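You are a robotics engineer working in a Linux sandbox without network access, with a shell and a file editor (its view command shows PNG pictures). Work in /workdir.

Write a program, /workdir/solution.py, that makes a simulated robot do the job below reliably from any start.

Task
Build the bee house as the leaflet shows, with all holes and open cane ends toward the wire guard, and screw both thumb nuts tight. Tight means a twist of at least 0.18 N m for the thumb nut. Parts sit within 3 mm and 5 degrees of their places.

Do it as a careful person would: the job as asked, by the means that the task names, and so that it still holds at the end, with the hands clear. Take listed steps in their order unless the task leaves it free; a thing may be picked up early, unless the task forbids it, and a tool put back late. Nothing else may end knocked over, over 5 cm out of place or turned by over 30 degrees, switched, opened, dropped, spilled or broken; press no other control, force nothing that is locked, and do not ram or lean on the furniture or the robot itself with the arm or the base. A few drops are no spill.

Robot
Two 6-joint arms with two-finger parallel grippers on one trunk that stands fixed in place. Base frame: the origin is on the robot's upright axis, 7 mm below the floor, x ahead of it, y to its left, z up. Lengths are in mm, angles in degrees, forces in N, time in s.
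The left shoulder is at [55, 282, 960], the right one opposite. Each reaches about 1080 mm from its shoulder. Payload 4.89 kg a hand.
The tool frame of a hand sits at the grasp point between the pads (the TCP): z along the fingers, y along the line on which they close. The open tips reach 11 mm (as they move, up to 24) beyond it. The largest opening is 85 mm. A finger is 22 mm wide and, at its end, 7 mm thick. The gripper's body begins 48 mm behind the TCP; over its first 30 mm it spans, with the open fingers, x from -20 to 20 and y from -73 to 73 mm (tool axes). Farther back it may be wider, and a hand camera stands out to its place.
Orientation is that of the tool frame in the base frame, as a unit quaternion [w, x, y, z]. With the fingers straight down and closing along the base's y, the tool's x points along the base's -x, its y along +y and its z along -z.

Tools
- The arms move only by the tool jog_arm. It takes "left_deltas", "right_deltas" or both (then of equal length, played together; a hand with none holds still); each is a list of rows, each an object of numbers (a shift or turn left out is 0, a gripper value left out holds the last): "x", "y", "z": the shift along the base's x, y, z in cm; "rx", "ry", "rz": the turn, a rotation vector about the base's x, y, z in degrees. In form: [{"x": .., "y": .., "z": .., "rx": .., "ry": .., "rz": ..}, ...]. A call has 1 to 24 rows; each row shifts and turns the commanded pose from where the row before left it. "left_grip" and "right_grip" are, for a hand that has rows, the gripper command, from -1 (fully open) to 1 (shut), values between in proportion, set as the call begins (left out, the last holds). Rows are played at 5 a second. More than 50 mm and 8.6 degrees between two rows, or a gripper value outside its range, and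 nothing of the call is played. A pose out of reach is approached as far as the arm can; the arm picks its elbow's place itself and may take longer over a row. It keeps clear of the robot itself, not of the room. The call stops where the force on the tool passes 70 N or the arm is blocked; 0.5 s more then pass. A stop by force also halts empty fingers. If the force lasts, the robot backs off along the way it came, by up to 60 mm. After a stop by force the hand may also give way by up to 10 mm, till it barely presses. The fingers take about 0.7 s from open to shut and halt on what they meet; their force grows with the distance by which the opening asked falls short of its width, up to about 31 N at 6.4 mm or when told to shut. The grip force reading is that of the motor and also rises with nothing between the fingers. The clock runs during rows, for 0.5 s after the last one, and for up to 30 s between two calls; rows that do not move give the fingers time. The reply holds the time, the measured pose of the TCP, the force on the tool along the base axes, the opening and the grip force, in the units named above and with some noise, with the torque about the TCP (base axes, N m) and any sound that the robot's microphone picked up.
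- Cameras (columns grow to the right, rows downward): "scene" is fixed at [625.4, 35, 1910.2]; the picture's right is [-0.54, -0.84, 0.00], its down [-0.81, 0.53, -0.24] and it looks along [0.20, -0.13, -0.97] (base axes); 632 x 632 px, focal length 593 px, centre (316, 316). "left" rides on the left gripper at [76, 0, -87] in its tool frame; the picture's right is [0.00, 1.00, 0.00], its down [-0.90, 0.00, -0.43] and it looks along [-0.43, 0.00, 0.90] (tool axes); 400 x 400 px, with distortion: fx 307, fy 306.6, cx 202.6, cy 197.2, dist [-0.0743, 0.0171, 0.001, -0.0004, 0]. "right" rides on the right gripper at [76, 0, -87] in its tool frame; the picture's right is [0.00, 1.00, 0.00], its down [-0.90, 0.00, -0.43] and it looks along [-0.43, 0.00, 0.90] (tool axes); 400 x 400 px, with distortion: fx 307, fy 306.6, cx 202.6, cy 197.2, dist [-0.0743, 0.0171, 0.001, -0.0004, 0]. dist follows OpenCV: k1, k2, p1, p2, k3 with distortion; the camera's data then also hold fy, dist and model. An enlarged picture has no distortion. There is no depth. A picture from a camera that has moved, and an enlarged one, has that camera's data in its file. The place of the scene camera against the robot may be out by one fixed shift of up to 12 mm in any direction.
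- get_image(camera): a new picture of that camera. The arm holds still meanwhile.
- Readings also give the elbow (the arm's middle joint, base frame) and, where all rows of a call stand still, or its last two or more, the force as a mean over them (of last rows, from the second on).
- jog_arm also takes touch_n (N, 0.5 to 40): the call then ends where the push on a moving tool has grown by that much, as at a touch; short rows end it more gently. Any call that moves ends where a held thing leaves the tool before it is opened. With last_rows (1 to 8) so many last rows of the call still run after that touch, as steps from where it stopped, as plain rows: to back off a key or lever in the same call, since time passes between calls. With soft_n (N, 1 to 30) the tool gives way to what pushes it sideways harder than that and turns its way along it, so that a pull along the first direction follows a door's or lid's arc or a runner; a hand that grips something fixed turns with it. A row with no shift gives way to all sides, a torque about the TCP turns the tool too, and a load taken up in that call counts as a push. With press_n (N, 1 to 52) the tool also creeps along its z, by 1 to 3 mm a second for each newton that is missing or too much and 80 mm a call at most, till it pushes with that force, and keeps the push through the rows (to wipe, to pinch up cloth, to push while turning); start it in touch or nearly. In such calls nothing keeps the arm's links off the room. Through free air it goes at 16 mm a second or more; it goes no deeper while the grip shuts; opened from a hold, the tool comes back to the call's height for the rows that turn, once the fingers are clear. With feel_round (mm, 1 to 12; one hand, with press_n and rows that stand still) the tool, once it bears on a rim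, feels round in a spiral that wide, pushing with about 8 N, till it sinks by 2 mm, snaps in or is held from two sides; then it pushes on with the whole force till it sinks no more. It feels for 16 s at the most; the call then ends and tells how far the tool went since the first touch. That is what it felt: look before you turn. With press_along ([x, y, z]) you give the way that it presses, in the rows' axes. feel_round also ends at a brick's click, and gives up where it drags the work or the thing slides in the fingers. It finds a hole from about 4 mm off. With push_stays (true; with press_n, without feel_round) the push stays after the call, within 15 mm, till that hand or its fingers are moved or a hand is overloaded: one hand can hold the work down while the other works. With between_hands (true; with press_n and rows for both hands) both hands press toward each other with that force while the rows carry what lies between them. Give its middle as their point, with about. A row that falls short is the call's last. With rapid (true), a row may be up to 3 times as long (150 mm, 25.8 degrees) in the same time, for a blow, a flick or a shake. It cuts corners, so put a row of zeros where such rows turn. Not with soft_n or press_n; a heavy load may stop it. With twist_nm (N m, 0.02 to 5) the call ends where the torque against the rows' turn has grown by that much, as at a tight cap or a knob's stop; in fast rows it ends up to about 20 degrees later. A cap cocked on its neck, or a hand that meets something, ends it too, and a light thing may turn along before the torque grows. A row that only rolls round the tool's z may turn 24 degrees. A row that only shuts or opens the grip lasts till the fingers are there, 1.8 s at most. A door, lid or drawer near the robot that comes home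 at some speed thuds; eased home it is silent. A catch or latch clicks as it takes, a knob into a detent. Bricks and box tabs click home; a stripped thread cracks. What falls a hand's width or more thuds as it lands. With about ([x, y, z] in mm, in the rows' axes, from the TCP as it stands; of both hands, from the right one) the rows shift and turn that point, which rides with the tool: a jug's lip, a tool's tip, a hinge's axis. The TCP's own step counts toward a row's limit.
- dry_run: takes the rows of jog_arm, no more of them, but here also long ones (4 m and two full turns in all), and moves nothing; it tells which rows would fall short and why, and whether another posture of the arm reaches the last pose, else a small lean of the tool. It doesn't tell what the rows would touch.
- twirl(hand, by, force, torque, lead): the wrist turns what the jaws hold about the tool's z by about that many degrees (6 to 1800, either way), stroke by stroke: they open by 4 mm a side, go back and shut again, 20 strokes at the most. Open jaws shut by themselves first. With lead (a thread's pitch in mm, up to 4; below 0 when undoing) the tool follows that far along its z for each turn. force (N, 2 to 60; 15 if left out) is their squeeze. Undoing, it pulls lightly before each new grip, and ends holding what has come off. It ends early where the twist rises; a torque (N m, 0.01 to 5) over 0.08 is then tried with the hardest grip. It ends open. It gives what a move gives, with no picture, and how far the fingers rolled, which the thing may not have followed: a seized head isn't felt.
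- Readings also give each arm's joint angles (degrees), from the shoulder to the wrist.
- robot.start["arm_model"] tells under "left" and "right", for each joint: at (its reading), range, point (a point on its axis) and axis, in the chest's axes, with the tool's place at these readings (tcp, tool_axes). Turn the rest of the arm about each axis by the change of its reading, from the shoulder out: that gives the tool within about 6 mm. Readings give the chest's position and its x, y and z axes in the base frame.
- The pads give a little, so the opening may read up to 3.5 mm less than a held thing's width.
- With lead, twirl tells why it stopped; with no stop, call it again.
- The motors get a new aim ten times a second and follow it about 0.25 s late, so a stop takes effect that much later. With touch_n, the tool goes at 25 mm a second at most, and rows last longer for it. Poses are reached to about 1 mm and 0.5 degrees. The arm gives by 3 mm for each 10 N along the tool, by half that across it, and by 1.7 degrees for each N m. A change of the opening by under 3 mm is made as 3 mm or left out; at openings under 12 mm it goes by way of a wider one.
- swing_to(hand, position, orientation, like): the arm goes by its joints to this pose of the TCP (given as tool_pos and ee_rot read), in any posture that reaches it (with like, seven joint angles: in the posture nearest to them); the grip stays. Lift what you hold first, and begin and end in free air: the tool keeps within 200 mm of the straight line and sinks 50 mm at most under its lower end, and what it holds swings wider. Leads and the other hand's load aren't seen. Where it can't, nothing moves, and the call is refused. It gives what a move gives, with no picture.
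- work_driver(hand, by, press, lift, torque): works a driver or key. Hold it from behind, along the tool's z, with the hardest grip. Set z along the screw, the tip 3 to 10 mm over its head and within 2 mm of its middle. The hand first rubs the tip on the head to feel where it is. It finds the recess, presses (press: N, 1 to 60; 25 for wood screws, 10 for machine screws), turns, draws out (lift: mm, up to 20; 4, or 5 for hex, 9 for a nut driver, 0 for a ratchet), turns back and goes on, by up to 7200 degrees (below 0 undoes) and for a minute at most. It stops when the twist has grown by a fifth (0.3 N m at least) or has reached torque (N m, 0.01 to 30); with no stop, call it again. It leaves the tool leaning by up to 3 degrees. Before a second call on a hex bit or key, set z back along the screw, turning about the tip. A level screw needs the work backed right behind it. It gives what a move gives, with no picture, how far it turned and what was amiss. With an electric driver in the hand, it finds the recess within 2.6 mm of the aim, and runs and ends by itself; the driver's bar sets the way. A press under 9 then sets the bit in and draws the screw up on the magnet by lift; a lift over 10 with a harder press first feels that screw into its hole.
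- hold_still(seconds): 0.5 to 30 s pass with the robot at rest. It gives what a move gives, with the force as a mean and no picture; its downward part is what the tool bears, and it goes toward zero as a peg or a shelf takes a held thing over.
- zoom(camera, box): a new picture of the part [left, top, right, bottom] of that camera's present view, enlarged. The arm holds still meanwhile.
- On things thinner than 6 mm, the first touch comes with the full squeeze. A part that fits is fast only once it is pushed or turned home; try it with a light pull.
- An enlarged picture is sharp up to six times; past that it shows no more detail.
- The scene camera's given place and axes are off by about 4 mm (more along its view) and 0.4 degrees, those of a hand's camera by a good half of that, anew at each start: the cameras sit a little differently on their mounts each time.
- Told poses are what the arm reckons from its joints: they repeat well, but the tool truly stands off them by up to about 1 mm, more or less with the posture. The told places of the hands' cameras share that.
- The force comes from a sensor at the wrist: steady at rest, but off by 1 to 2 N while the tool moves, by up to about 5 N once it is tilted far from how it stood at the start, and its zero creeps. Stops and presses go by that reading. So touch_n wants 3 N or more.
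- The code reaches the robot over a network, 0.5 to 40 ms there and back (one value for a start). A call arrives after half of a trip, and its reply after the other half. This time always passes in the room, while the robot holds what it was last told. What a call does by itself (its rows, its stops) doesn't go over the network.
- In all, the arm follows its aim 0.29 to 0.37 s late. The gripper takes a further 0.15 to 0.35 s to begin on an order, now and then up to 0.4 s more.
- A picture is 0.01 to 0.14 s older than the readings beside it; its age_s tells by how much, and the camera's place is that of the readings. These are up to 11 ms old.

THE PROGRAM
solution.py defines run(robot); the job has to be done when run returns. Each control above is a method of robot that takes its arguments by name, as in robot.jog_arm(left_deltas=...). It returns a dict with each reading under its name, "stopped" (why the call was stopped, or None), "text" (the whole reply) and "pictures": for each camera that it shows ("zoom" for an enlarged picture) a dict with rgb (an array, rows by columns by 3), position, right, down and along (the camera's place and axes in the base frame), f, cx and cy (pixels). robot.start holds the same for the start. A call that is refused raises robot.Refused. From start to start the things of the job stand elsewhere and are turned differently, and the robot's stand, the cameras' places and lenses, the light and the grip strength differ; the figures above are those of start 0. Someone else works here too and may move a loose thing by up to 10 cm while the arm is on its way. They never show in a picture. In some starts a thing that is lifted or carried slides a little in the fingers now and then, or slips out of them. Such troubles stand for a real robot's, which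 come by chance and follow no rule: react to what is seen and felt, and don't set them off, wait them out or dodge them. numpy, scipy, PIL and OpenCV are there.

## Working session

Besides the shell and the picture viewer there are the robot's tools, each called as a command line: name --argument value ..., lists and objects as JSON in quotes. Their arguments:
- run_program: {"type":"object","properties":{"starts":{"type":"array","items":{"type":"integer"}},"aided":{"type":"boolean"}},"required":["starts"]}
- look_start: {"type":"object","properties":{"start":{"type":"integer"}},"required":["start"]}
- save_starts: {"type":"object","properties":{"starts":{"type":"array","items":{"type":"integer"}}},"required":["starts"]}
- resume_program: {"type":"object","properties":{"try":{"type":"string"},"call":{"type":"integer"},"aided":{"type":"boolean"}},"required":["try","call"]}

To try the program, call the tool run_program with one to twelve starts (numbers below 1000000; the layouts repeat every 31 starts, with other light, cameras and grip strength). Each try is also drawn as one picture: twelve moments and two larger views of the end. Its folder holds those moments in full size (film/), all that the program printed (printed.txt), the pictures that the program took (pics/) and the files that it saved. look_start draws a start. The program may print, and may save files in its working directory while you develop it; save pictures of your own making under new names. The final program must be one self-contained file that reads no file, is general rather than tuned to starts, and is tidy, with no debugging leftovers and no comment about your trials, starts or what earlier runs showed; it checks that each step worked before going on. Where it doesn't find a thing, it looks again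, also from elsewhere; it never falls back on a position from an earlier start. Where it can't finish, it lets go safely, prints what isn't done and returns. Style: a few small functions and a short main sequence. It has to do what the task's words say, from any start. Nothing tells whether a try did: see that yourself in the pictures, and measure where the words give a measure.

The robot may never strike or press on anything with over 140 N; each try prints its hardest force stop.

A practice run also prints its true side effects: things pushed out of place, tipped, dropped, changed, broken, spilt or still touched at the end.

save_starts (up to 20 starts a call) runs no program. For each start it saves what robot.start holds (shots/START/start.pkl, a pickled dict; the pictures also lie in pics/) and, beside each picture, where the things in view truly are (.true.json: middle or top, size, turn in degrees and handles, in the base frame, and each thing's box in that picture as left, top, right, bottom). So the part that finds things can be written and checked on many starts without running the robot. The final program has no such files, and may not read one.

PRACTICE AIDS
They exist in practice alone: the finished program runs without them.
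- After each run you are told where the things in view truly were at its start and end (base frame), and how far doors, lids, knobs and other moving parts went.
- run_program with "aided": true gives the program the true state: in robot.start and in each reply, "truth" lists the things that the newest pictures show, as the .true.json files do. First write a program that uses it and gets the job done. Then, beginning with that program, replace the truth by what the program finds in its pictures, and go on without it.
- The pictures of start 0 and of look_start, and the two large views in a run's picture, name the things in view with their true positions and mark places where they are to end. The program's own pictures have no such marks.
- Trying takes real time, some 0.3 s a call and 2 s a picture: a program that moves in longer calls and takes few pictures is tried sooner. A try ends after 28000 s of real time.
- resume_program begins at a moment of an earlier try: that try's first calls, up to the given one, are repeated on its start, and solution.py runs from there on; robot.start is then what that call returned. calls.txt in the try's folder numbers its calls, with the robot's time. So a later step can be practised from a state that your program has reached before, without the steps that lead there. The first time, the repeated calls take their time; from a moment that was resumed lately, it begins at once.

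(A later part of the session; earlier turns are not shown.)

```bash
cd /workdir && cat src/30_vision.py
```

```text
# -------------------------------------------------------------------------------------- vision

ON_TABLE = np.array([8, 8, 0.01, 0.001, 0.001, 6])
AT_ANY_HEIGHT = np.array([8, 8, 10, 0.001, 0.001, 6])
FOUND = 0.35
COARSE, FINE = (5, 3, 2, 1.2), (2.5, 1.5, 0.8, 0.6)


def told_pose(picture):
    T = shift(*picture["position"])
    T[:3, :3] = Rotation.from_matrix(np.c_[picture["right"], picture["down"], picture["along"]]).as_matrix()
    return T


class Camera:
    """A camera, fixed or on an arm.  T is how it truly sits against its told place."""

    def __init__(self, robot, name, arm=None):
        self.robot, self.name, self.arm, self.T = robot, name, arm, np.eye(4)
        self.lens, self.cast = robot.start["pictures"][name], None
        self.fixing = inv(self.carrier()) @ told_pose(self.lens)

    def carrier(self):
        return self.arm.T if self.arm else np.eye(4)

    def balanced(self, image):
        """The image as a multiple of the grey that the table showed in the first one."""
        if self.cast is None:
            colours = image[::4, ::4].reshape(-1, 3)
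            greys = colours[(colours.min(1) > 0.72 * colours.max(1)) & (colours.max(1) < 235)]
            self.cast = np.median(greys[greys[:, 2] >= np.percentile(greys[:, 2], 65)], axis=0)
        return image / self.cast

    def picture(self, points=None, margin=0.0):
        """An enlarged picture of the points with a margin, or of the whole view."""
        size = len(self.lens["rgb"])
        low, high = np.zeros(2), np.full(2, size)
        if points is not None:
            q = placed(inv(self.carrier() @ self.fixing @ self.T), points)
            depth = np.maximum(q[:, 2:], 10)
            rays = np.clip([(q[:, :2] + s * margin) / depth for s in SIDES], -1, 1).reshape(-1, 2)
            rays *= 1 + self.lens.get("dist", [0])[0] * (rays ** 2).sum(1, keepdims=True)
            pixels = np.clip(rays * self.lens["f"] + [self.lens["cx"], self.lens["cy"]], 0, size)
            low, high = pixels.min(0), pixels.max(0)
        half = max(size / 12, *(high - low) / 2)
        middle = np.clip((low + high) / 2, half, size - half)
        return self.robot.zoom(camera=self.name, box=np.r_[middle - half, middle + half].tolist())["pictures"]["zoom"]


class View:
    """One picture, with its camera and the things that may hide each other in it."""

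    def __init__(self, picture, camera, things):
        self.camera, self.things, self.f, self.told = camera, things, picture["f"], told_pose(picture)
        self.centre = np.array([picture["cx"], picture["cy"]]) - 0.5
        self.image = cv2.GaussianBlur(picture["rgb"].astype("f4"), (0, 0), 0.8)
        self.size = np.array(self.image.shape[1::-1])
        hue, saturation, value = cv2.split(cv2.cvtColor(camera.balanced(self.image), cv2.COLOR_RGB2HSV))
        self.masks = np.array([((hue - h0) % 360 <= h1 - h0) & (saturation >= s0) & (saturation <= s1)
                               & (value >= v0) & (value <= v1) for h0, h1, s0, s1, v0, v1 in COLOURS.values()])
        self.gaps = self.edge_distances()

    def edge_distances(self):
        """For each of 12 directions, how far each pixel is from an edge that runs that way."""
        dx, dy = cv2.Sobel(self.image, -1, 1, 0), cv2.Sobel(self.image, -1, 0, 1)
        across = np.degrees(np.arctan2(2 * (dx * dy).sum(2), (dx * dx - dy * dy).sum(2))) / 2
        edge = cv2.Canny(self.image.astype("u1"), 22, 45, L2gradient=True) > 0
        away = [~(edge & (abs((across - way) % 180 - 90) < 20)) for way in range(0, 180, 15)]
        return np.array([cv2.distanceTransform(a.astype("u1"), cv2.DIST_L2, 3) for a in away])

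    @property
    def T(self):
        return self.told @ self.camera.T

    def pixels(self, points):
        """The pixels of points, and the size of a pixel at each."""
        q = placed(inv(self.T), points)
        scale = np.maximum(q[..., 2], 1) / self.f
        return q[..., :2] / scale[..., None] + self.centre, scale

    def ways(self, edges):
        return unit(self.pixels(edges[:, :3] + 0.1 * edges[:, 3:])[0] - self.pixels(edges[:, :3])[0])

    def inside(self, pixels, border=4):
        return ((pixels >= border) & (pixels < self.size - 1 - border)).all(-1)

    def read(self, maps, layers, points, outside):
        pixels = self.pixels(points)[0]
        u, v = np.moveaxis(np.clip(pixels + 0.5, 0, self.size - 1).astype(int), -1, 0)
        return np.where(self.inside(pixels, 0), maps[layers, v, u], outside)

    def shows(self, points, thing, own_margin=None):
        shown = self.inside(self.pixels(points)[0])
        for other in self.things:
            if other is not thing:
                shown[shown] = ~hidden_by(other, points[shown], self.T[:3, 3], 2 if other.kind == "robot" else 0.3)
        if own_margin is not None:
            shown[shown] = ~hidden_by(thing, points[shown], self.T[:3, 3], own_margin)
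        return shown


def hidden_by(thing, points, eye, margin):
    rays = unit(points - eye)
    hidden = norm(np.cross(rays, thing.middle - eye), axis=1) < thing.shape.radius + 3
    if hidden.any():
        back = inv(thing.T)
        hidden[hidden] = thing.shape.hides(placed(back, points[hidden]), placed(back, eye), margin)
    return hidden


def placed_edges(T, edges):
    return np.c_[placed(T, edges[:, :3]), edges[:, 3:] @ T[:3, :3].T]


class Sight:
    """The edges of one thing in one view, and where the picture has them."""

    def __init__(self, view, thing):
        self.view, self.thing = view, thing
        edges = thing.shape.outline(placed(inv(thing.T), view.T[:3, 3]))
        self.edges = edges[view.shows(placed(thing.T, edges[:, :3]), thing)]
        self.trust = np.where(self.edges[:, 2] < thing.shape.low[2] + 0.1, 0.3, 1.0)

    def match(self, reach):
        """Look across each edge for the nearest strong change of colour, about reach mm far."""
        edges = placed_edges(self.thing.T, self.edges)
        pixels, scale = self.view.pixels(edges[:, :3])
        way = self.view.ways(edges)
        self.normal, self.width = way[:, ::-1] * [1, -1], max(1.5, reach / np.median(scale))
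        steps = np.arange(-2 * self.width - 1, 2 * self.width + 1.1, 0.5)
        line = pixels[:, None] + self.normal[:, None] * steps[:, None]
        colour = np.mean([cv2.remap(self.view.image, (line + k * way[:, None]).astype("f4"), None, cv2.INTER_CUBIC,
                                    borderMode=cv2.BORDER_REPLICATE) for k in (-1.2, 0, 1.2)], axis=0)
        slope = norm(colour[:, 2:] - colour[:, :-2], axis=2)
        before, here, after = slope[:, :-2], slope[:, 1:-1], slope[:, 2:]
        merit = ((here > before) & (here >= after) & (here > 5)) * here * np.exp(-0.5 * (steps[2:-2] / self.width) ** 2)
        best = np.arange(len(edges)), merit.argmax(1)
        fine = 0.25 * (before - after)[best] / np.minimum((before - 2 * here + after)[best], -1e-6)
        self.found = merit[best] > 0
        self.target = pixels + self.normal * (self.found * (steps[2:-2][best[1]] + fine))[:, None]

    def misses(self):
        """How many pixels each edge point is off, and how that grows as the point shifts."""
        points = placed(self.thing.T, self.edges[:, :3])
        pixels, scale = self.view.pixels(points)
        depth = -((pixels - self.view.centre) * self.normal).sum(1) / self.view.f
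        growth = np.c_[self.normal, depth] / scale[:, None] @ self.view.T[:3, :3].T
        return ((pixels - self.target) * self.normal).sum(1), points, growth, scale

    def hits(self):
        miss, _, _, scale = self.misses()
        return self.found & (abs(miss) < np.maximum(1.0, 0.6 / scale))


def fit(pairs, freedoms, reaches=FINE):
    """Move things and camera mounts till the edges of the (view, thing) pairs match the pictures.

    A freedom is (bodies that move as one, the frame they move in, the likely size of the move).
    Returns for each visible edge point whether the picture has an edge there."""
    sights = [sight for sight in (Sight(*pair) for pair in pairs) if len(sight.edges) > 5]
    stiffness = np.concatenate([spread for _, _, spread in freedoms]) ** -2.0
    total = np.zeros(len(stiffness))
    for reach, softness in product(reaches, (0.9, 0.5, 0.35)):
        H, b = np.diag(stiffness), stiffness * total
        for sight in sights:
            if softness == 0.9:
                sight.match(reach)
            miss, points, growth, scale = sight.misses()
            J = np.hstack([((sight.thing in bodies) - (sight.view.camera in bodies))
                           * levers(sight.view.T if frame is None else frame, points, growth)
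                           for bodies, frame, _ in freedoms])
            weight = sight.found * sight.trust / (1 + (miss / (softness * sight.width)) ** 2) ** 2 / (1 + (0.4 / scale) ** 2)
            H, b = H + J.T @ (J * weight[:, None]), b + J.T @ (weight * miss)
        change = -np.linalg.solve(H, b)
        total += change
        for (bodies, frame, _), step in zip(freedoms, change.reshape(-1, 6)):
            move = shift(*step[:3]) @ turn(*step[3:])
            for body in bodies:
                body.T = body.T @ move if frame is None else frame @ move @ inv(frame) @ body.T
    return np.concatenate([sight.hits() for sight in sights] + [np.zeros(3, bool)])


def levers(frame, points, growth):
    return np.c_[growth @ frame[:3, :3], np.radians(np.cross(points - frame[:3, 3], growth) @ frame[:3, :3])]


def put(things, T):
    """Move things as one, so that the first comes to the pose T."""
    move = T @ inv(things[0].T)
    for thing in things:
        thing.T = move @ thing.T


def features(things, T, eye):
    """Some edge points and coloured spots that the eye would see with the first thing at T."""
    move = T @ inv(things[0].T)
    eye = placed(inv(move), eye)
    edges = np.vstack([placed_edges(t.T, t.shape.contours(placed(inv(t.T), eye))) for t in things])
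    edges = edges[::1 + len(edges) // 260]
    points = np.vstack([edges[:, :3]] + [placed(t.T, t.spots) for t in things])
    shown = ~np.any([hidden_by(t, points, eye, -0.5) for t in things], axis=0)
    lines, dots = shown[:len(edges)], shown[len(edges):]
    colours = np.concatenate([t.colours for t in things])
    return placed_edges(move, edges[lines]), placed(move, points[len(edges):][dots]), colours[dots]


def edge_score(view, edges, shifts, slack):
    """For each shift, how well the edges lie within slack of like edges in the picture."""
    there = placed_edges(shift(*shifts.mean(0)), edges)
    ways = np.round(bearing(view.ways(there).T) / 15).astype(int) % 12
    gaps = view.read(view.gaps, ways, edges[:, :3] + shifts[:, None], 999) * view.pixels(there[:, :3])[1]
    return np.maximum(0, 1 - gaps / slack).mean(1)


def guesses(view, things, poses, shifts, slack):
    """Score the things at each pose and shift by colours and edges; the best shift of each pose."""
    found, middle = [], shifts.mean(0)
    for T in poses:
        edges, dots, colours = features(things, T, view.T[:3, 3] - middle)
        if len(edges) == 0 or len(dots) == 0:
            continue
        tint = view.read(view.masks, colours, dots + shifts[:, None], 0.5).mean(1)
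        likely = np.flatnonzero(tint > max(0.55, tint.max() - 0.25))
        if len(likely):
            score = tint[likely] ** 2 * edge_score(view, edges, shifts[likely], slack)
            found.append((score.max(), shift(*shifts[likely[score.argmax()]]) @ T))
    return found


def best_guess(view, things, found, spread=ON_TABLE, reaches=COARSE):
    """Fit the best few guesses, leave the things at the best of those and return its merit."""
    tried, fitted, corners = [], [(0.0, things[0].T)], things[0].shape.corners
    for _, T in sorted(found, key=lambda guess: -guess[0]):
        if len(tried) < 4 and all(abs(placed(T, corners) - other).max() > 10 for other in tried):
            tried.append(placed(T, corners))
            put(things, T)
            hits = fit([(view, t) for t in things], [(things, shift(*things[0].middle), spread)], reaches)
            fitted.append((hits.sum() / (len(hits) + 10) * tint_of(view, things) ** 2, things[0].T))
    merit, T = max(fitted, key=lambda guess: guess[0])
    put(things, T)
    return merit


def tint_of(view, things):
    """The share of the things' visible spots that have the right colour."""
    right = [np.zeros(0)]
    for thing in things:
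        points = placed(thing.T, thing.spots)
        shown = view.shows(points, thing, -0.5)
        right.append(view.read(view.masks, thing.colours[shown], points[shown], 0))
    return np.concatenate(right).sum() / max(4, sum(map(len, right)))


def grid(xs, ys, z=0.0):
    return np.array([(x, y, z) for x in xs for y in ys], float)


def search_table(view, things, table, rests=(np.eye(4),), spread=ON_TABLE):
    """Search all of the table that the view shows, outside the things that are known already."""
    first = things[0]
    step = 3 if first.kind in ("nut", "cane") else 5
    places = grid(np.arange(450, 1300, step), np.arange(-950, 950, step), table)
    tops = places + UP * np.median(first.spots[:, 2] - first.shape.low[2])
    main = np.flatnonzero(np.bincount(first.colours) > len(first.colours) / 4)
    likely = view.read(view.masks[main].any(0)[None], 0, tops, 0) > 0
    if first.name == "leaflet":
        likely |= view.read(view.masks, first.colours[0], places + [20, 0, 30], 0) > 0
    for other in view.things:
        if other not in things:
            likely[likely] = ~hidden_by(other, tops[likely], view.T[:3, 3], 4)
    places = places[likely]
    yaws = [0] if first.kind == "nut" else np.arange(-180, 180 if first.kind in ("cane", "block") else 0, 4)
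    poses = [turn(z=yaw) @ shift(z=-placed(rest, first.shape.corners)[:, 2].min()) @ rest for rest in rests for yaw in yaws]
    cells = np.unique(places // 200, axis=0, return_inverse=True)[1].ravel()
    found = [g for cell in set(cells) if (cells == cell).sum() > 6 for g in guesses(view, things, poses, places[cells == cell], 8)]
    return best_guess(view, things, found, spread)



def search_near(view, things, radius, spread=ON_TABLE):
    """Search within radius of where the things are thought to be."""
    poses = [moved(things[0].T, np.r_[0, 0, 0, 0, 0, yaw]) for yaw in np.arange(-6, 7, 2)]
    offsets = np.linspace(-radius, radius, 29)
    return best_guess(view, things, guesses(view, things, poses, grid(offsets, offsets), 2 + radius / 8), spread)
```

```bash
cd /workdir && cat src/40_arm.py src/50_bench.py
```

```text
# ---------------------------------------------------------------------------------------- arms

DOWN = turn(y=180)
ROW_UNITS = np.array([10, 10, 10, 1, 1, 1])
UPPER_ARM, FOREARM, WRIST_OFFSET, WRIST_LINK, HAND_LENGTH = 425.0, 392.0, 134.0, 100.0, 242.0
LINKS = [Shape(cylinders=[((0, 0, -55), (0, 0, length), radius)])
         for length, radius in ((UPPER_ARM + 55, 62), (FOREARM + 40, 46), (WRIST_OFFSET, 42), (WRIST_LINK, 42), (110, 42))]


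def tip_of(width):
    """How far the finger tips reach beyond the TCP at an opening."""
    return np.sqrt(57.49 ** 2 - (width / 2 - 5.7) ** 2) - 33


@lru_cache(None)
def hand_shape(width):
    h, t = width / 2, tip_of(width)
    finger = [(11, [(h, t), (h + 6.6, t), (h + 6.6, t - 37.5), (h, t - 37.5)]),
              (7.5, [(h + 5, t - 6.3), (h + 11.1, t - 6.3), (h + 13.1, t - 11.3), (h + 13.1, t - 38), (h + 5, t - 38)]),
              (14, [(h + 1, t - 38), (h + 14, t - 38), (h + 32, t - 45), (h + 38, t - 60), (h / 2, t - 60)]),
              (18, [(h / 2, t - 60), (h + 38, t - 60), (64 + h / 5, -66), (64 + h / 5, -92), (5, -92)])]
    solids = [prism([(s * y, z) for y, z in outline], 0, -x, x) for x, outline in finger for s in SIDES]
    solids += [prism([(-20, -48), (20, -48), (42, -80), (42, -100), (-42, -100), (-42, -80)], 0, -20, 20),
               prism([(63, -92), (84, -82), (100, -106), (78, -117)], 1, -15, 15),
               prism([(30, -118), (72, -98), (76, -106), (30, -128)], 1, -6, 6), box(-56, -30, -17, 17, -122, -83)]
    return Shape(solids, [((0, 0, -135), (0, 0, -97), 38.5)])


@lru_cache(None)
def pad_shape(width):
    """The pads as the hand's own camera sees them."""
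    h, t = width / 2, tip_of(width)
    outline = [(-11, t - 37.5), (11, t - 37.5), (11, t - 4), (7, t), (-7, t), (-11, t - 4)]
    return Shape([prism(outline, 1, s * h, s * (h + 1.6)) for s in SIDES],
                 marks=[box(11, 11, s * (h + 1.6), s * (h + 6.7), t - 37.5, t - 4)[[1, 2, 6, 5]] for s in SIDES])


def body(shape, T):
    """A passing stand-in for a piece of the robot or for what it carries."""
    thing = Thing("robot", "robot", shape, [])
    thing.T = T
    return thing


def pointing(start, end):
    z = unit(end - start)
    x = unit(np.cross(z, [0.31, 0.57, 0.76]))
    return np.vstack([np.c_[x, np.cross(z, x), z, start], [0, 0, 0, 1]])


def line(A, B, pace=45.0, long_way=False):
    """Eased poses from A to B.  What is level at both ends stays level."""
    q = Rotation.from_matrix((B @ inv(A))[:3, :3]).as_quat()
    yaw = wrapped(2 * bearing(q[[3, 2]]))
    tilt, way = turn_of(turn(z=-yaw) @ B @ inv(A)), B[:3, 3] - A[:3, 3]
    yaw -= long_way * np.copysign(360, yaw)
    count = int(max(norm(way) / pace, np.hypot(yaw, norm(tilt)) / min(8.2, pace / 3)))
    parts = np.cumsum([0.3, 0.7, *[1] * count, 0.6, 0.3, 0.1]) / (count + 2)
    return [moved(moved(A, np.r_[part * way, part * tilt]), np.r_[0, 0, 0, 0, 0, part * yaw]) for part in parts]


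class Arm:
    """One arm: its readings, the pose it was last sent to (aim) and the thing it holds."""

    def __init__(self, robot, name):
        self.robot, self.name, self.held, self.grasp = robot, name, None, None
        self.shoulder = np.add(robot.start["chest position"], robot.start["arm_model"][name]["point"][0])
        self.side = np.sign(self.shoulder[1])
        self.home = shift(*self.shoulder + [320, 30 * self.side, 20]) @ DOWN
        self.read(robot.start)
        self.aim = self.T
        self.camera = Camera(robot, name, self)

    def read(self, reply):
        self.T = shift(*reply[f"{self.name}_tool_pos"])
        self.T[:3, :3] = Rotation.from_quat(np.roll(reply[f"{self.name}_ee_rot"], -1)).as_matrix()
        self.force, self.torque = (np.array(reply[f"{self.name}_ft_{what}"]) for what in ("force", "torque"))
        self.width = float(np.clip(reply[f"{self.name}_grip_width"], 0, 86))
        if self.held:
            self.held.T = self.T @ inv(self.grasp)

    def wrist_of(self, T):
        """For tool poses: the wrist's three joints from the forearm on, and the elbow's axis."""
        last = T[..., :3, 3] - HAND_LENGTH * T[..., :3, 2]
        x, y, _ = np.moveaxis(last - self.shoulder, -1, 0)
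        heading = np.arctan2(y, x) + self.side * np.arcsin(WRIST_OFFSET / np.maximum(np.hypot(x, y), WRIST_OFFSET))
        axis = np.stack([-np.sin(heading), np.cos(heading), 0 * heading], -1)
        middle = last - WRIST_LINK * unit(np.cross(T[..., :3, 2], axis))
        return middle + self.side * WRIST_OFFSET * axis, middle, last, axis

    def spin_of(self, T):
        _, middle, last, _ = self.wrist_of(T)
        return bearing([((middle - last) * T[..., :3, k]).sum(-1) for k in (0, 1)])

    def spare_reach(self, T):
        """How much farther the arm could stretch at tool poses; below 0 where it can't take them."""
        first, _, _, axis = self.wrist_of(T)
        span = first - self.shoulder
        easy = (abs(self.spin_of(T)) < 171) & (abs((axis * T[..., :3, 2]).sum(-1)) < 0.9) & (np.cross(span, axis)[..., 2] > 150)
        return np.where(easy, UPPER_ARM + FOREARM - 7 - norm(span, axis=-1), -999.0)

    def drawn_in(self, T):
        """The pose, shifted level toward the shoulder as far as the arm's length demands."""
        span = self.wrist_of(T)[0] - self.shoulder
        excess = norm(span[:2]) - np.sqrt(max(0, (UPPER_ARM + FOREARM - 7.5) ** 2 - span[2] ** 2))
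        return shift(*-max(0, excess) * unit(span[:2])) @ T

    def bodies(self, T=None, width=None):
        """The hand and the links at a tool pose."""
        T, width = self.T if T is None else T, self.width if width is None else width
        first, middle, last, axis = self.wrist_of(T)
        way, span = unit(first - self.shoulder), norm(first - self.shoulder)
        foot = min(UPPER_ARM, (UPPER_ARM ** 2 - FOREARM ** 2 + span ** 2) / (2 * span))
        elbow = self.shoulder + foot * way + np.sqrt(UPPER_ARM ** 2 - foot ** 2) * np.cross(way, axis)
        ends = [(self.shoulder + middle - first, elbow + middle - first), (elbow, first), (first, middle), (middle, last),
                (last, T[:3, 3])]
        return [body(hand_shape(round(width)), T)] + [body(link, pointing(*end)) for link, end in zip(LINKS, ends)]

    def jog(self, poses, width=None, **options):
        """Go through the poses, five a second.  Returns why the arm stopped short, or None."""
        if width is not None:
            options[f"{self.name}_grip"] = float(np.clip(1 - 2 * width / 85, -1, 1))
        for start in range(0, len(poses), 24):
            rows = []
            for T in poses[start:start + 24]:
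                row = (step_between(self.aim, T) / ROW_UNITS).round(2)
                rows.append(dict(zip(("x", "y", "z", "rx", "ry", "rz"), row.tolist())))
                self.aim = moved(self.aim, row * ROW_UNITS)
            reply = self.robot.jog_arm(**{f"{self.name}_deltas": rows}, **options)
            self.read(reply)
            if reply["stopped"]:
                self.aim = self.T
                return reply["stopped"]
        return None

    def move(self, poses, width=None):
        """Go through the poses in free air."""
        stop = self.jog(poses + poses[-1:], width)
        if stop or norm(self.T[:3, 3] - self.aim[:3, 3]) > 6:
            self.aim = self.T
            raise Trouble(f"the {self.name} arm stopped short ({stop})")

    def grip(self, width):
        self.jog([self.aim], width)

    def settle(self, T):
        """Come to a pose as closely as the joints' play allows, by dropping onto it anew."""
        self.move(line(self.aim, T, 20))
        for _ in range(4):
            error = step_between(self.T, T)
            if norm(error[:2]) < 0.4 and norm(error[3:]) < 0.25:
                break
            self.move([shift(z=4) @ self.aim, moved(self.aim, 0.6 * error)])
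        note('settled', step_between(self.T, T))

    def lower(self, depth, force=5.0):
        """Go down by feel.  Returns how much of the depth was left at the touch."""
        goal = self.T[2, 3] - depth
        heights = np.r_[np.arange(depth, 9, -5.0)[1:], np.arange(min(8, depth - 1), 0, -2.0), 0]
        self.jog([shift(z=height - depth) @ self.aim for height in heights], touch_n=force)
        note('lowered', depth, 'left', self.T[2, 3] - goal, self.force, self.torque)
        return self.T[2, 3] - goal


# ------------------------------------------------------------------------------------ the bench

def gap_between(a, b, far):
    """Roughly the distance between two things, up to far."""
    for one, other in ((a, b), (b, a)):
        T, low, high = inv(other.T) @ one.T, other.shape.low - far, other.shape.high + far
        corners = placed(T, one.shape.corners)
        if (corners.min(0) > high).any() or (corners.max(0) < low).any():
            break
        points = placed(T, one.shape.wire)
        far = other.shape.distance(points[((points > low) & (points < high)).all(1)]).min(initial=far)
        if far <= 0:
            break
    return far


def clearance(bodies, obstacles, far):
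    middles, radii = np.reshape([o.middle for o in obstacles], (-1, 3)), np.array([o.shape.radius for o in obstacles])
    for one in bodies:
        for near in np.flatnonzero(norm(middles - one.middle, axis=1) < radii + one.shape.radius + far):
            far = gap_between(one, obstacles[near], far) if far > 0 else far
    return far


class Bench:
    """The robot and all that is known of the things on its table."""

    def __init__(self, robot):
        self.robot, self.scene = robot, Camera(robot, "scene")
        self.arms = [Arm(robot, "left"), Arm(robot, "right")]
        self.floor, self.rack, self.stand, self.leaflet = make_floor(), make_rack(), make_stand(), make_leaflet()
        self.parts = make_parts()
        self.things = [self.leaflet, self.floor, self.rack, self.stand, *self.parts]
        self.table = 740.0  # a usual height, till it has been measured

    def of_kind(self, *kinds):
        return [thing for kind in kinds for thing in self.things if thing.kind == kind]

    def lot(self, thing):
        """The thing and all that rests in it."""
        return [thing] + [part for part in self.parts if part.holder is thing]

    def obstacles(self, *leaving_out):
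        leaving_out += tuple(arm.held for arm in self.arms)
        return [thing for thing in self.things if thing not in leaving_out]

    def room(self, arm, T, width, obstacles, load=None, far=20.0):
        """How far the arm at a pose, with a load (thing, grasp), keeps off obstacles and table."""
        bodies = arm.bodies(T, width)
        far = min(far, *(placed(b.T, b.shape.corners)[:, 2].min() - self.table for b in bodies))
        return clearance(bodies + ([body(load[0].shape, T @ inv(load[1]))] if load else []), obstacles, far)

    def route(self, arm, A, B, width, obstacles, load=None):
        """The lowest clear way up, across and down from one tool pose to another, or None."""
        def clear(poses, margin):
            return all(self.room(arm, T, width, obstacles, load, margin) >= margin for T in poses)

        margins = [self.room(arm, T, width, obstacles, load, 16) * 0.75 - 0.3 for T in (A, B)]
        for lift, long_way in sorted(product(range(0, 330, 30), (False, True)), key=lambda way: way[0] + 400 * way[1]):
            tops = [arm.drawn_in(shift(z=max(A[2, 3], B[2, 3]) + lift - T[2, 3]) @ T) for T in (A, B)]
            legs = [(A, tops[0], False), (*tops, long_way), (tops[1], B, False)]
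            up, across, down = ([arm.drawn_in(T) for T in line(P, Q, 20, way)] for P, Q, way in legs)
            if ((arm.spare_reach(np.array(across)) > -5).all() and clear(tops + across, 16)
                    and clear(up, margins[0]) and clear(down, margins[1])):
                return [arm.drawn_in(T) for P, Q, way in legs if not np.allclose(P, Q) for T in line(P, Q, 42, way)] + [B]
        return None

    def travel(self, arm, T, width=None):
        """Take the arm to a pose, and its fingers to an opening, around everything else."""
        others = [b for other in self.arms if other is not arm for b in other.bodies()]
        way = self.route(arm, arm.aim, T, max(arm.width, width or 0), self.obstacles() + others, arm.held and (arm.held, arm.grasp))
        if way is None:
            raise Trouble(f"there is no clear way for the {arm.name} arm")
        arm.move(way, width)

    def park(self, *sparing):
        for arm in self.arms:
            if arm not in sparing and norm(arm.T[:3, 3] - arm.home[:3, 3]) > 10:
                self.travel(arm, arm.home)

    def look(self, camera, things=(), margin=12.0):
        points = np.vstack([placed(t.T, t.shape.corners) for t in things]) if things else None
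        robot = [b for arm in self.arms for b in arm.bodies()]
        return View(camera.picture(points, margin), camera, self.things + robot)

    def view_from_hand(self, thing, arms, liking, margin):
        """Look at the thing from the free viewpoint whose line of sight is liked best."""
        lot, choices = self.lot(thing), []
        corners = np.vstack([placed(t.T, t.shape.corners) for t in lot])
        middle = (corners.min(0) + corners.max(0)) / 2
        distance = max(200, 1.7 * norm(corners - middle, axis=1).max() + 50)
        for arm, yaw, lean, farther in product(arms, range(0, 360, 15), (-25, 0, 20), (0, 60, 130)):
            camera = turn(z=yaw) @ DOWN @ turn(y=-lean) @ arm.camera.fixing
            sight = camera[:3, :3] @ unit(np.array([0, -0.1, 1]))
            camera[:3, 3] = middle - (distance + farther) * sight
            T = camera @ inv(arm.camera.fixing)
            effort = norm(turn_of(T @ inv(arm.T))) / 400 + norm(middle - arm.shoulder) / 300 + farther / 200
            if arm.spare_reach(T) > 0 and abs(arm.spin_of(T)) < 150:
                choices.append((effort - liking(sight), arm, T))
        for _, arm, T in sorted(choices, key=lambda choice: choice[0]):
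            if self.room(arm, T, 85, self.obstacles(), far=45) >= 45:
                self.park(arm)
                self.travel(arm, T, 85)
                return self.look(arm.camera, lot, margin)
        raise Trouble(f"no hand can get a view of the {thing.name}")
```

```bash
cd /workdir && cat src/55_survey.py src/60_plan.py; cat tmp/study.py
```

```text
# -------------------------------------------------------------------------------------- survey

def fill_holders(bench):
    """Assume canes in the rack and panels in the stand, to search for each lot as a whole."""
    for cane, nest in zip(bench.of_kind("cane"), (-3, -1, 1, 3, -4, -2, 0, 2, 4)):
        cane.holder, cane.T = bench.rack, shift(RACK_PITCH * nest, 0, 6 + cane.shape.high[2])
    for panel, side in zip(bench.of_kind("panel"), SIDES):
        panel.holder, panel.T = bench.stand, shift(0, 22 * side, 6)


def sort_canes(bench, view):
    """Find in which nest of the rack each cane lies, and which way round."""
    nests, canes = set(range(-4, 5)), bench.lot(bench.rack)[1:]
    for cane in canes:
        cane.T = np.eye(4)
    for cane in canes:
        poses = [bench.rack.T @ shift(RACK_PITCH * nest, 0, 6 + cane.shape.high[2]) @ turn(z=yaw) for nest in nests for yaw in (0, 180)]
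        merit = best_guess(view, [cane], guesses(view, [cane], poses, grid(range(-3, 4), range(-4, 5, 2)), 1.5), ON_TABLE / 4, FINE)
        note(cane.name, merit, step_between(np.eye(4), inv(bench.rack.T) @ cane.T))
        nests.discard(round((inv(bench.rack.T) @ cane.T)[0, 3] / RACK_PITCH))


def inspect(bench, thing, arms, spread=ON_TABLE):
    """Measure a roughly known thing from near by and see which way round it is."""
    lot, start = bench.lot(thing), thing.T
    slant = 0.6 if thing.kind == "block" else 0.4 if thing.kind == "tray" or thing is bench.stand else None
    view = bench.view_from_hand(thing, arms, lambda sight: -3 * sight[2] - (8 * abs(abs(sight @ start[:3, 1]) - slant) if slant else 0), 35)
    fitted = []
    for yaw in (0, 180) if slant else (0,):
        put(lot, start @ turn(z=yaw))
        fitted.append((search_near(view, lot, 35, spread), thing.T))
    merit, T = max(fitted, key=lambda guess: guess[0])
    put(lot, T)
    note('inspect', thing.name, view.camera.name, np.array([m for m, _ in fitted]), T[:3, 3], round(bearing(T[:3, 0]), 1))
    if thing is bench.rack and merit > FOUND:
        sort_canes(bench, view)
    return view if merit > FOUND else None


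def calibrate_on_pads(arm):
    """Find where the hand's camera sits from how it sees its own finger pads."""
    pairs, shifts = [], np.array(list(product(range(-10, 11), repeat=3)))
    for width in (20, 50, 85):
        arm.grip(width)
        pads = body(pad_shape(arm.width), arm.T)
        pairs.append((View(arm.camera.picture(placed(pads.T, pads.shape.corners), 9), arm.camera, []), pads))
    score = sum(edge_score(view, placed_edges(pads.T, Sight(view, pads).edges), shifts, 1.5) for view, pads in pairs)
    arm.camera.T = arm.camera.T @ shift(*-shifts[score.argmax()] @ pairs[0][0].T[:3, :3])
    fit(pairs, [([arm.camera], None, np.repeat([1, 0.1], 3))], (0.7, 0.5, 0.4))
    return pairs


def calibrate_hand(bench, arm):
    """Find how the hand's camera is mounted.  Returns the table's height as this hand sees it."""
    for thing in sorted(bench.of_kind("tray", "roof", "floor"), key=lambda thing: norm(thing.middle - arm.shoulder)):
        bench.view_from_hand(thing, [arm], lambda sight: 0, 60)
        pairs = calibrate_on_pads(arm)
        views = [inspect(bench, thing, [arm], AT_ANY_HEIGHT)]
        if views[0]:
            views += [bench.view_from_hand(thing, [arm], lambda sight: 3 * min(0.5, side * sight[1]), 12) for side in SIDES]
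            freedoms = [([arm.camera], None, np.repeat([1, 0.3], 3)), ([thing], shift(*thing.middle), AT_ANY_HEIGHT)]
            hits = fit(pairs + [(view, thing) for view in views], freedoms, (1.2, 0.8, 0.6, 0.5))
            note('mount', arm.name, step_between(np.eye(4), arm.camera.T), hits.mean(), thing.T[2, 3])
            if hits.mean() > 0.7:
                return thing.T[2, 3]
    raise Trouble(f"the {arm.name} hand's camera could not be calibrated")


def calibrate_scene(bench, view):
    """Find how the scene camera is mounted from the things that the hands have measured."""
    things = bench.of_kind("floor", "roof", "tray", "block")
    true = bench.floor.T
    search_near(view, things, 35, np.repeat([10, 0.5], 3))
    bench.scene.T = inv(view.told) @ true @ inv(bench.floor.T) @ view.T
    put(things, true)
    hits = fit([(view, thing) for thing in things], [([bench.scene], None, np.repeat([10, 0.5], 3))], COARSE)
    search_near(view, [bench.leaflet], 35)
    note('scene', step_between(np.eye(4), bench.scene.T), hits.mean())


def survey(bench):
    """Draw the arms back, find everything from above and measure it from the hands."""
    for arm in bench.arms:
        arm.move(line(arm.aim, arm.home))
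    fill_holders(bench)
    overview = bench.look(bench.scene)
    lots = [*bench.of_kind("roof", "tray", "floor"), bench.rack, bench.stand, *bench.of_kind("block", "nut")]
    for thing in (bench.leaflet, *lots):
        merit = search_table(overview, bench.lot(thing), bench.table)
        note('coarse', thing.name, round(merit, 2))
    bench.table = np.mean([calibrate_hand(bench, arm) for arm in bench.arms])
    for thing in (bench.leaflet, *lots):
        put(bench.lot(thing), shift(z=bench.table - thing.T[2, 3]) @ thing.T)
    lost = [thing for thing in sorted(lots, key=lambda thing: thing.T[1, 3]) if not inspect(bench, thing, bench.arms)]
    calibrate_scene(bench, overview)
    for thing in lost:
        find(bench, thing)


# ------------------------------------------------------------------------------------ planning

PICK_RISE, PANEL_DROP = 45.0, 5.0


class Grasp:
    """A tool pose G in a part's frame, the part's width there and how awkward the hold is."""

    def __init__(self, tips, facing, lean, width, cost):
        tips = np.add(tips, 11 * abs(np.sin(np.radians(lean))) * UP)
        self.G = shift(*tips) @ turn(z=facing) @ DOWN @ turn(y=lean) @ shift(z=-tip_of(width))
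        self.width, self.opening, self.cost = width, max(13, width + 4), cost + (lean / 25) ** 2


def pinches(part):
    """Where the finger tips may go: (place, bearing of the pads' faces, width, cost)."""
    top = part.shape.high[2]
    if part.kind == "tray":
        return [((s * ROD_X, y, max(10, top - 22)), 90, 22, abs(y) / 30) for s in SIDES for y in range(-36, 37, 12)]
    if part.kind == "block":
        return [((0, y, 11), 90, 52, abs(y) / 25) for y in range(-30, 31, 10)]
    if part.kind == "cane":
        return [((0, y, -0.75 * top), 90, 2 * top, abs(y) / 25) for y in range(-27, 28, 9)]
    if part.kind == "panel":
        return [((x, 0, top - depth), 0, 9, (10 + abs(x)) / depth / 3) for x in range(-75, 76, 25) for depth in (8, 20)]
    if part.kind == "roof":
        return [((x, 0, 29.5), 0, 30, (x / 22) ** 2) for x in range(-45, 46, 15)]
    if part.kind == "nut":
        return [((0, 0, 5), facing, 27.7, 0) for facing in range(0, 180, 30)]
    return [((x, s * 69.2, FLOOR_TOP - 6), 0, 11.6, abs(x) / 80) for s in SIDES for x in range(-70, 71, 35)]


@lru_cache(None)
def grasps_of(part):
    grasps = [Grasp(tips, facing + flip, lean, width, cost) for tips, facing, width, cost in pinches(part)
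              for flip, lean in product((0, 180), (0, -12, 12, -24, 24, -36, 36, -48, 48))]
    itself = body(part.shape, np.eye(4))
    return [g for g in grasps if part.kind == "floor" or gap_between(body(hand_shape(round(g.opening)), g.G), itself, 1) >= 1]


def entry_height(part):
    """How far above its seat a part is clear of what it has to go over or between."""
    if part.kind in ("tray", "roof", "nut"):
        return ROD_TOP - part.seat[2, 3]
    return {"block": 36, "cane": 24, "panel": 112}[part.kind]


@lru_cache(None)
def seat_grasps(bench, part):
    """The grasps that leave the fingers room in the house, each with its cost there."""
    house = [body(other.shape, other.seat) for other in bench.parts[:bench.parts.index(part)]]
    rods, seat, costs = body(bench.floor.shape, np.eye(4)), shift(z=PANEL_DROP * (part.kind == "panel")) @ part.seat, {}
    for grasp in grasps_of(part):
        hand = body(hand_shape(round(grasp.opening)), seat @ grasp.G)
        to_rods = gap_between(rods, hand, 8)
        if to_rods > 3 and clearance([hand], house, 0.2) >= 0.2:
            costs[grasp] = grasp.cost + (8 - to_rods) / 3
    return costs


def strain(arm, poses, rise):
    """The cost of taking tool poses and rising from them; infinite where the arm can't."""
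    spare = np.minimum(arm.spare_reach(poses), arm.spare_reach(shift(z=rise) @ poses))
    return np.where(spare > 0, 12 / (6 + abs(spare)) + (arm.spin_of(poses) / 160) ** 2, np.inf)

import sys; sys.path.insert(0,'dev')
from lib import *
b0=layout(0); SG=[seat_grasps(b0,p) for p in b0.parts]; GR=[grasps_of(p) for p in b0.parts]
for s in eval(sys.argv[1]):
    b=layout(s); t0=time.time(); PK=[]
    for i,p in enumerate(b.parts):
        if p.T is None: PK.append(np.full((2,len(GR[i])),np.inf)); continue
        G=np.array([g.G for g in GR[i]]); ob=[o for o in b.obstacles(p) if o not in b.parts[:i]]
        st=np.array([strain(a,p.T@G,PICK_RISE) for a in b.arms])
        for k,j in zip(*np.nonzero(st<99)):
            if b.room(b.arms[k],p.T@G[j],GR[i][j].opening,ob,far=1)<1: st[k,j]=np.inf
        PK.append(st)
    steps=np.array([(x,y,0,0,0,a) for x in range(-96,13,12) for y in range(-96,97,16) for a in range(-90,91,6)]); ob=b.obstacles(b.floor)
    steps=np.array([d for d in steps if not d.any() or all(clearance([body(b.floor.shape,moved(b.floor.T,d*k))],ob,6)>=6 for k in (1,.5,.75,.25))])
    F=np.array([moved(b.floor.T,d)@turn(z=f) for d in steps for f in (0,180)]); steps=np.repeat(steps,2,0); t1=time.time()-t0
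    for vertical in (1,0):
        tot=0; rows=[]
        for i,p in enumerate(b.parts):
            js=[j for j,g in enumerate(GR[i]) if g in SG[i] and (p.kind!='nut' or g.cost<(.01 if vertical else 1))]
            G=np.array([GR[i][j].G for j in js]); c=np.array([SG[i][GR[i][j]] for j in js])
            st=np.min([[strain(a,F[:,None]@(p.seat@tw@G),entry_height(p)+8)+c for a in b.arms] for tw in (p.twins if p.kind!='block' else p.twins[:1])],0)
            d=(st+PK[i][:,None,js]).min((0,2)); rows.append(np.minimum(np.minimum(d,st.min((0,2))+10),100))
        rows=np.array(rows); pen=norm(steps[:,:2],axis=1)/25+abs(steps[:,5])/15+3*steps.any(1)
        k=(rows.sum(0)+pen).argmin()
        print('%2d'%s,'%4d %4d %4d'%(*b.floor.T[:2,3],bearing(b.floor.T[:3,0])) if vertical else ' '*14,'| %3d %3d %3d |'%tuple(steps[k,[0,1,5]]),' '.join('%2d'%min(99,r) for r in rows[:,k]),len(F),'%.0f %.0fs'%(t1,time.time()-t0),flush=True)
        if rows[:,k].max()<99 and norm(steps[k,:2])<50 and abs(steps[k,5])<30: break
```

```bash
cd /workdir && cat dev/build.sh dev/wrap.py dev/lib.py dev/pics.py; cat tmp/probe2.py
```

```text
#!/bin/bash
# build.sh final | dev [probe.py]
cd /workdir
if [ "$1" = final ]; then cat src/*.py | grep -v '^\s*note(' > solution.py; else cat src/*.py $2 dev/wrap.py > solution.py; fi
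python -m py_compile solution.py && wc -l solution.py


# ---- development recorder
import pickle, traceback, builtins, time as _time
_out = []
def note(*a):
    if not _out: _out.append(open('out.txt', 'w'))
    np.set_printoptions(suppress=True, precision=2, linewidth=200)
    builtins.print('[%d %.0fs]' % (len(_Rec.log), _Rec.now), *a, file=_out[0], flush=True)
class _Rec:
    log, now = [], 0
    def __init__(s, robot):
        s._r, s.start, s.Refused = robot, robot.start, robot.Refused
        s._f = open('rec.pkl', 'wb'); s._put('start', {}, robot.start); _Rec.log = []
    def _put(s, n, k, r):
        r = dict(r); r['pictures'] = {c: dict(p, rgb=cv2.imencode('.png', p['rgb'])[1]) for c, p in (r.get('pictures') or {}).items()}
        pickle.dump((n, k, r), s._f); s._f.flush(); _Rec.log.append(n); _Rec.now = r.get('time', _Rec.now)
    def __getattr__(s, n):
        def call(**k):
            r = getattr(s._r, n)(**k); s._put(n, k, r); return r
        return call
_run = run
def run(robot):
    t, c = _time.time(), _time.process_time(); _out.clear()
    try: _run(_Rec(robot))
    except Exception: note(traceback.format_exc()); print(traceback.format_exc()[-600:])
    print('real %.0f s, cpu %.0f s, calls %d' % (_time.time() - t, _time.process_time() - c, len(_Rec.log)))
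import sys,glob,pickle,time; sys.path.insert(0,'/workdir/dev')
exec(compile(''.join(open(f).read() for f in sorted(glob.glob('/workdir/src/*.py'))),'/workdir/tmp/all.py','exec'))
open('/workdir/tmp/all.py','w').write(''.join(open(f).read() for f in sorted(glob.glob('/workdir/src/*.py'))))
from tr import truth; from mont import load
from show import grid as tiles, last
np.set_printoptions(suppress=True,precision=2,linewidth=200)
def overlay(view,things,size=800):
    k=size/view.size[0]; im=cv2.resize(view.image,(size,size),interpolation=cv2.INTER_CUBIC).clip(0,255).astype('u1')
    for t in things:
        if t.T is None: continue
        s=Sight(view,t)
        if len(s.edges)<3: continue
        s.match(.8)
        for q,h in zip(view.pixels(placed(t.T,s.edges[:,:3]))[0],s.hits()): cv2.circle(im,tuple((((q+.5)*k-.5)*16).astype(int)),20,(0,255,255) if h else (255,0,255),-1,cv2.LINE_AA,4)
    return im
def note(*a): print(*a)
def rundir(tag):
    if tag=='-': return last()
    return sorted(glob.glob(f'/workdir/runs/{tag}'.replace(':','_start')) or glob.glob(f'/workdir/runs/{tag}_*') or glob.glob(f'/workdir/runs/*_{tag}'))[-1]
def records(tag):
    out=[]
    with open(rundir(tag)+'/rec.pkl','rb') as f:
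        while True:
            try: out.append(pickle.load(f))
            except EOFError: return out
def decoded(r): return dict(r,pictures={c:dict(p,rgb=cv2.imdecode(p['rgb'],1)) for c,p in r['pictures'].items()})
class End(BaseException): pass
class Replay:
    class Refused(Exception): pass
    def __init__(s,tag,stop=None):
        s.L=records(tag); s.start=decoded(s.L[0][2]); s.i=0; s.stop=stop or len(s.L)-1
    def __getattr__(s,n):
        def call(**k):
            if s.i>=s.stop: raise End
            s.i+=1
            if s.L[s.i][0]!=n: print('diverged at',s.i,n,s.L[s.i][0]); raise End
            return decoded(s.L[s.i][2])
        return call
def all_views(tag,only=None):
    r=Replay(tag); b=Bench(r); out=[]; TR=[]
    for i,(n,k,rep) in enumerate(r.L):
        for x in rep.get('truth') or []:
            if not any(y['name']==x['name'] and y['centre']==x['centre'] for y in TR): TR.append(x)
        if 'left_tool_pos' in rep:
            for a in b.arms: a.read(rep)
        if n=='zoom' and (only is None or i in only):
            cam={'scene':b.scene,'left':b.arms[0].camera,'right':b.arms[1].camera}[k['camera']]
            v=View(decoded(rep)['pictures']['zoom'],cam,b.things+[x for a in b.arms for x in a.bodies()]); v.i=i
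            if cam.arm: v.tool,v.w=cam.arm.T,cam.arm.width
            out.append(v)
    return b,out,TR
def vec(T): return np.r_[T[:3,3],turn_of(T)]
def layout(s):
    class R: start=load(s)
    b=Bench(R); TR=truth(s); used=[]
    for t in b.things: t.T=None
    for t in b.things:
        for x in TR:
            if t.name.split()[-1] in x['name'] and abs(x['size'][2]-(t.shape.high-t.shape.low)[2])<1.6 and x not in used:
                used.append(x); t.T=shift(*x['centre'])@turn(z=x['yaw'])@shift(*-t.shape.middle); break
    C=pickle.load(open(f'/workdir/tmp/coarse{s}.pkl','rb')); D=dict(C)
    off=np.median([t.T[:3,3]-D[t.name][:3,3] for t in b.of_kind('tray','floor') if D[t.name] is not None and t.T is not None],0); b.table=740+off[2]
    for t in b.things:
        for i,(n,T) in enumerate(C):
            if n==t.name and T is not None and t.T is None: t.T=shift(*off)@T; C[i]=(n,None); break
    cs=[c for c in b.of_kind('cane') if c.T is not None]
    if len(cs)==9: b.rack.T=shift(*np.mean([c.T[:2,3] for c in cs],0),b.table)@turn(z=bearing(cs[0].T[:3,0]))
    g,p=b.of_kind('panel')
    if p.T is not None:
        k=np.sign((b.stand.T[:3,3]-p.T[:3,3])@p.T[:3,1]) if b.stand.T is not None else -1
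        g.T=p.T@shift(y=44*k); b.stand.T=p.T@shift(0,22*k,-6)
    for c in cs: c.holder=b.rack
    g.holder=p.holder=b.stand
    for a in b.arms: a.T=a.aim=a.home
    for t in b.things: t.T=np.eye(4) if t.T is None else t.T
    return b
from lib import *
L=records(sys.argv[1]); ks=[k for k in (eval(sys.argv[4]) if len(sys.argv)>4 else range(1,len(L))) if k<len(L) and L[k][0]=='zoom']
tiles([decoded(L[k][2])['pictures']['zoom']['rgb'] for k in ks],'/workdir/tmp/a.png',int(sys.argv[2]),int(sys.argv[3]),[f"{k} {L[k][1]['camera']}" for k in ks])

def run(robot):
    b = Bench(robot); survey(b)
    arm = b.arms[1]; nut = min(b.of_kind('nut'), key=lambda n: n.T[0, 3]); b.park(arm)
    rod = min([b.floor.T @ shift(s * ROD_X, 0, ROD_TOP) for s in SIDES], key=lambda T: norm(T[:3, 3] - arm.shoulder))
    lean = 0 if b.floor.T[1, 3] < -280 else 24
    g = Grasp((0, 0, 5), 0, -lean, 27.7, 0)
    nut.T = shift(*nut.T[:3, 3])
    b.travel(arm, shift(z=40) @ nut.T @ g.G, 42)
    v = b.look(arm.camera, [nut]); T0 = nut.T
    h = fit([(v, nut)], [([nut], shift(*nut.middle), np.array([3, 3, .01, .001, .001, .001]))]); note('nut', h.mean(), step_between(T0, nut.T))
    arm.settle(shift(z=15) @ nut.T @ g.G); arm.lower(15); arm.grip(0); note('width', arm.width, arm.force)
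    arm.held, arm.grasp = nut, inv(nut.T) @ arm.T
    arm.move(line(arm.aim, shift(z=40) @ arm.aim))
    yaw = bearing(rod[:3, 3] - arm.shoulder); local = inv(b.floor.T) @ rod
    b.travel(arm, shift(*rod[:3, 3] + [0, 0, 22]) @ turn(z=yaw) @ arm.grasp)
    v = b.look(arm.camera, [nut], 30); v2 = b.look(arm.camera); T0 = nut.T; F0 = b.floor.T
    h = fit([(v, nut), (v, b.floor), (v2, b.floor)], [([nut], nut.T, np.array([2, 2, 2, 1, 1, .001])), ([b.floor], b.floor.T, ON_TABLE / 4)])
    note('in hand', h.mean(), step_between(T0, nut.T), step_between(F0, b.floor.T)); arm.grasp = inv(nut.T) @ arm.T
    rod = b.floor.T @ local
    at = lambda z, a: shift(*rod[:3, 3] + [0, 0, z]) @ turn(z=yaw + a) @ arm.grasp
    arm.settle(at(3, 45)); arm.lower(12, 4); b.look(arm.camera, [nut], 20)
    st = lambda tag: note(tag, (nut.T - rod)[:3, 3], arm.force, arm.torque, arm.width)
    st('on tip'); z = (nut.T - rod)[2, 3]
    for k in range(6):
        stop = arm.jog([at(z - .3 * a / 90, 45 - a) for a in np.linspace(0, 90, 13)[1:]]); z -= .3; st('turned %s' % stop)
        arm.grip(38); st('open')
        keep = nut.T; arm.held = None
        v = b.look(arm.camera, [nut], 12); h = fit([(v, nut)], [([nut], shift(*nut.middle), np.array([2, 2, 2, 2, 2, .001]))]); note('  seen', h.mean(), (nut.T - rod)[:3, 3], nut.T[:3, 2])
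        arm.move([at(z, a - 45) for a in np.linspace(0, 90, 13)[1:]]); arm.held = nut; arm.grip(0); st('shut')
    if lean == 0:
        for k in range(3):
            r = robot.twirl(hand='right', by=1080, lead=1.0, torque=.25); arm.read(r); arm.aim = arm.T; note(r['text'][-700:]); st('twirled')
            v = b.look(arm.camera, [nut], 20); h = fit([(v, nut)], [([nut], shift(*nut.middle), np.array([2, 2, 5, 2, 2, .001]))], COARSE + FINE); note('  seen', h.mean(), (nut.T - rod)[:3, 3], nut.T[:3, 2])
    arm.grip(45); arm.move(line(arm.aim, shift(z=30) @ arm.aim))
```

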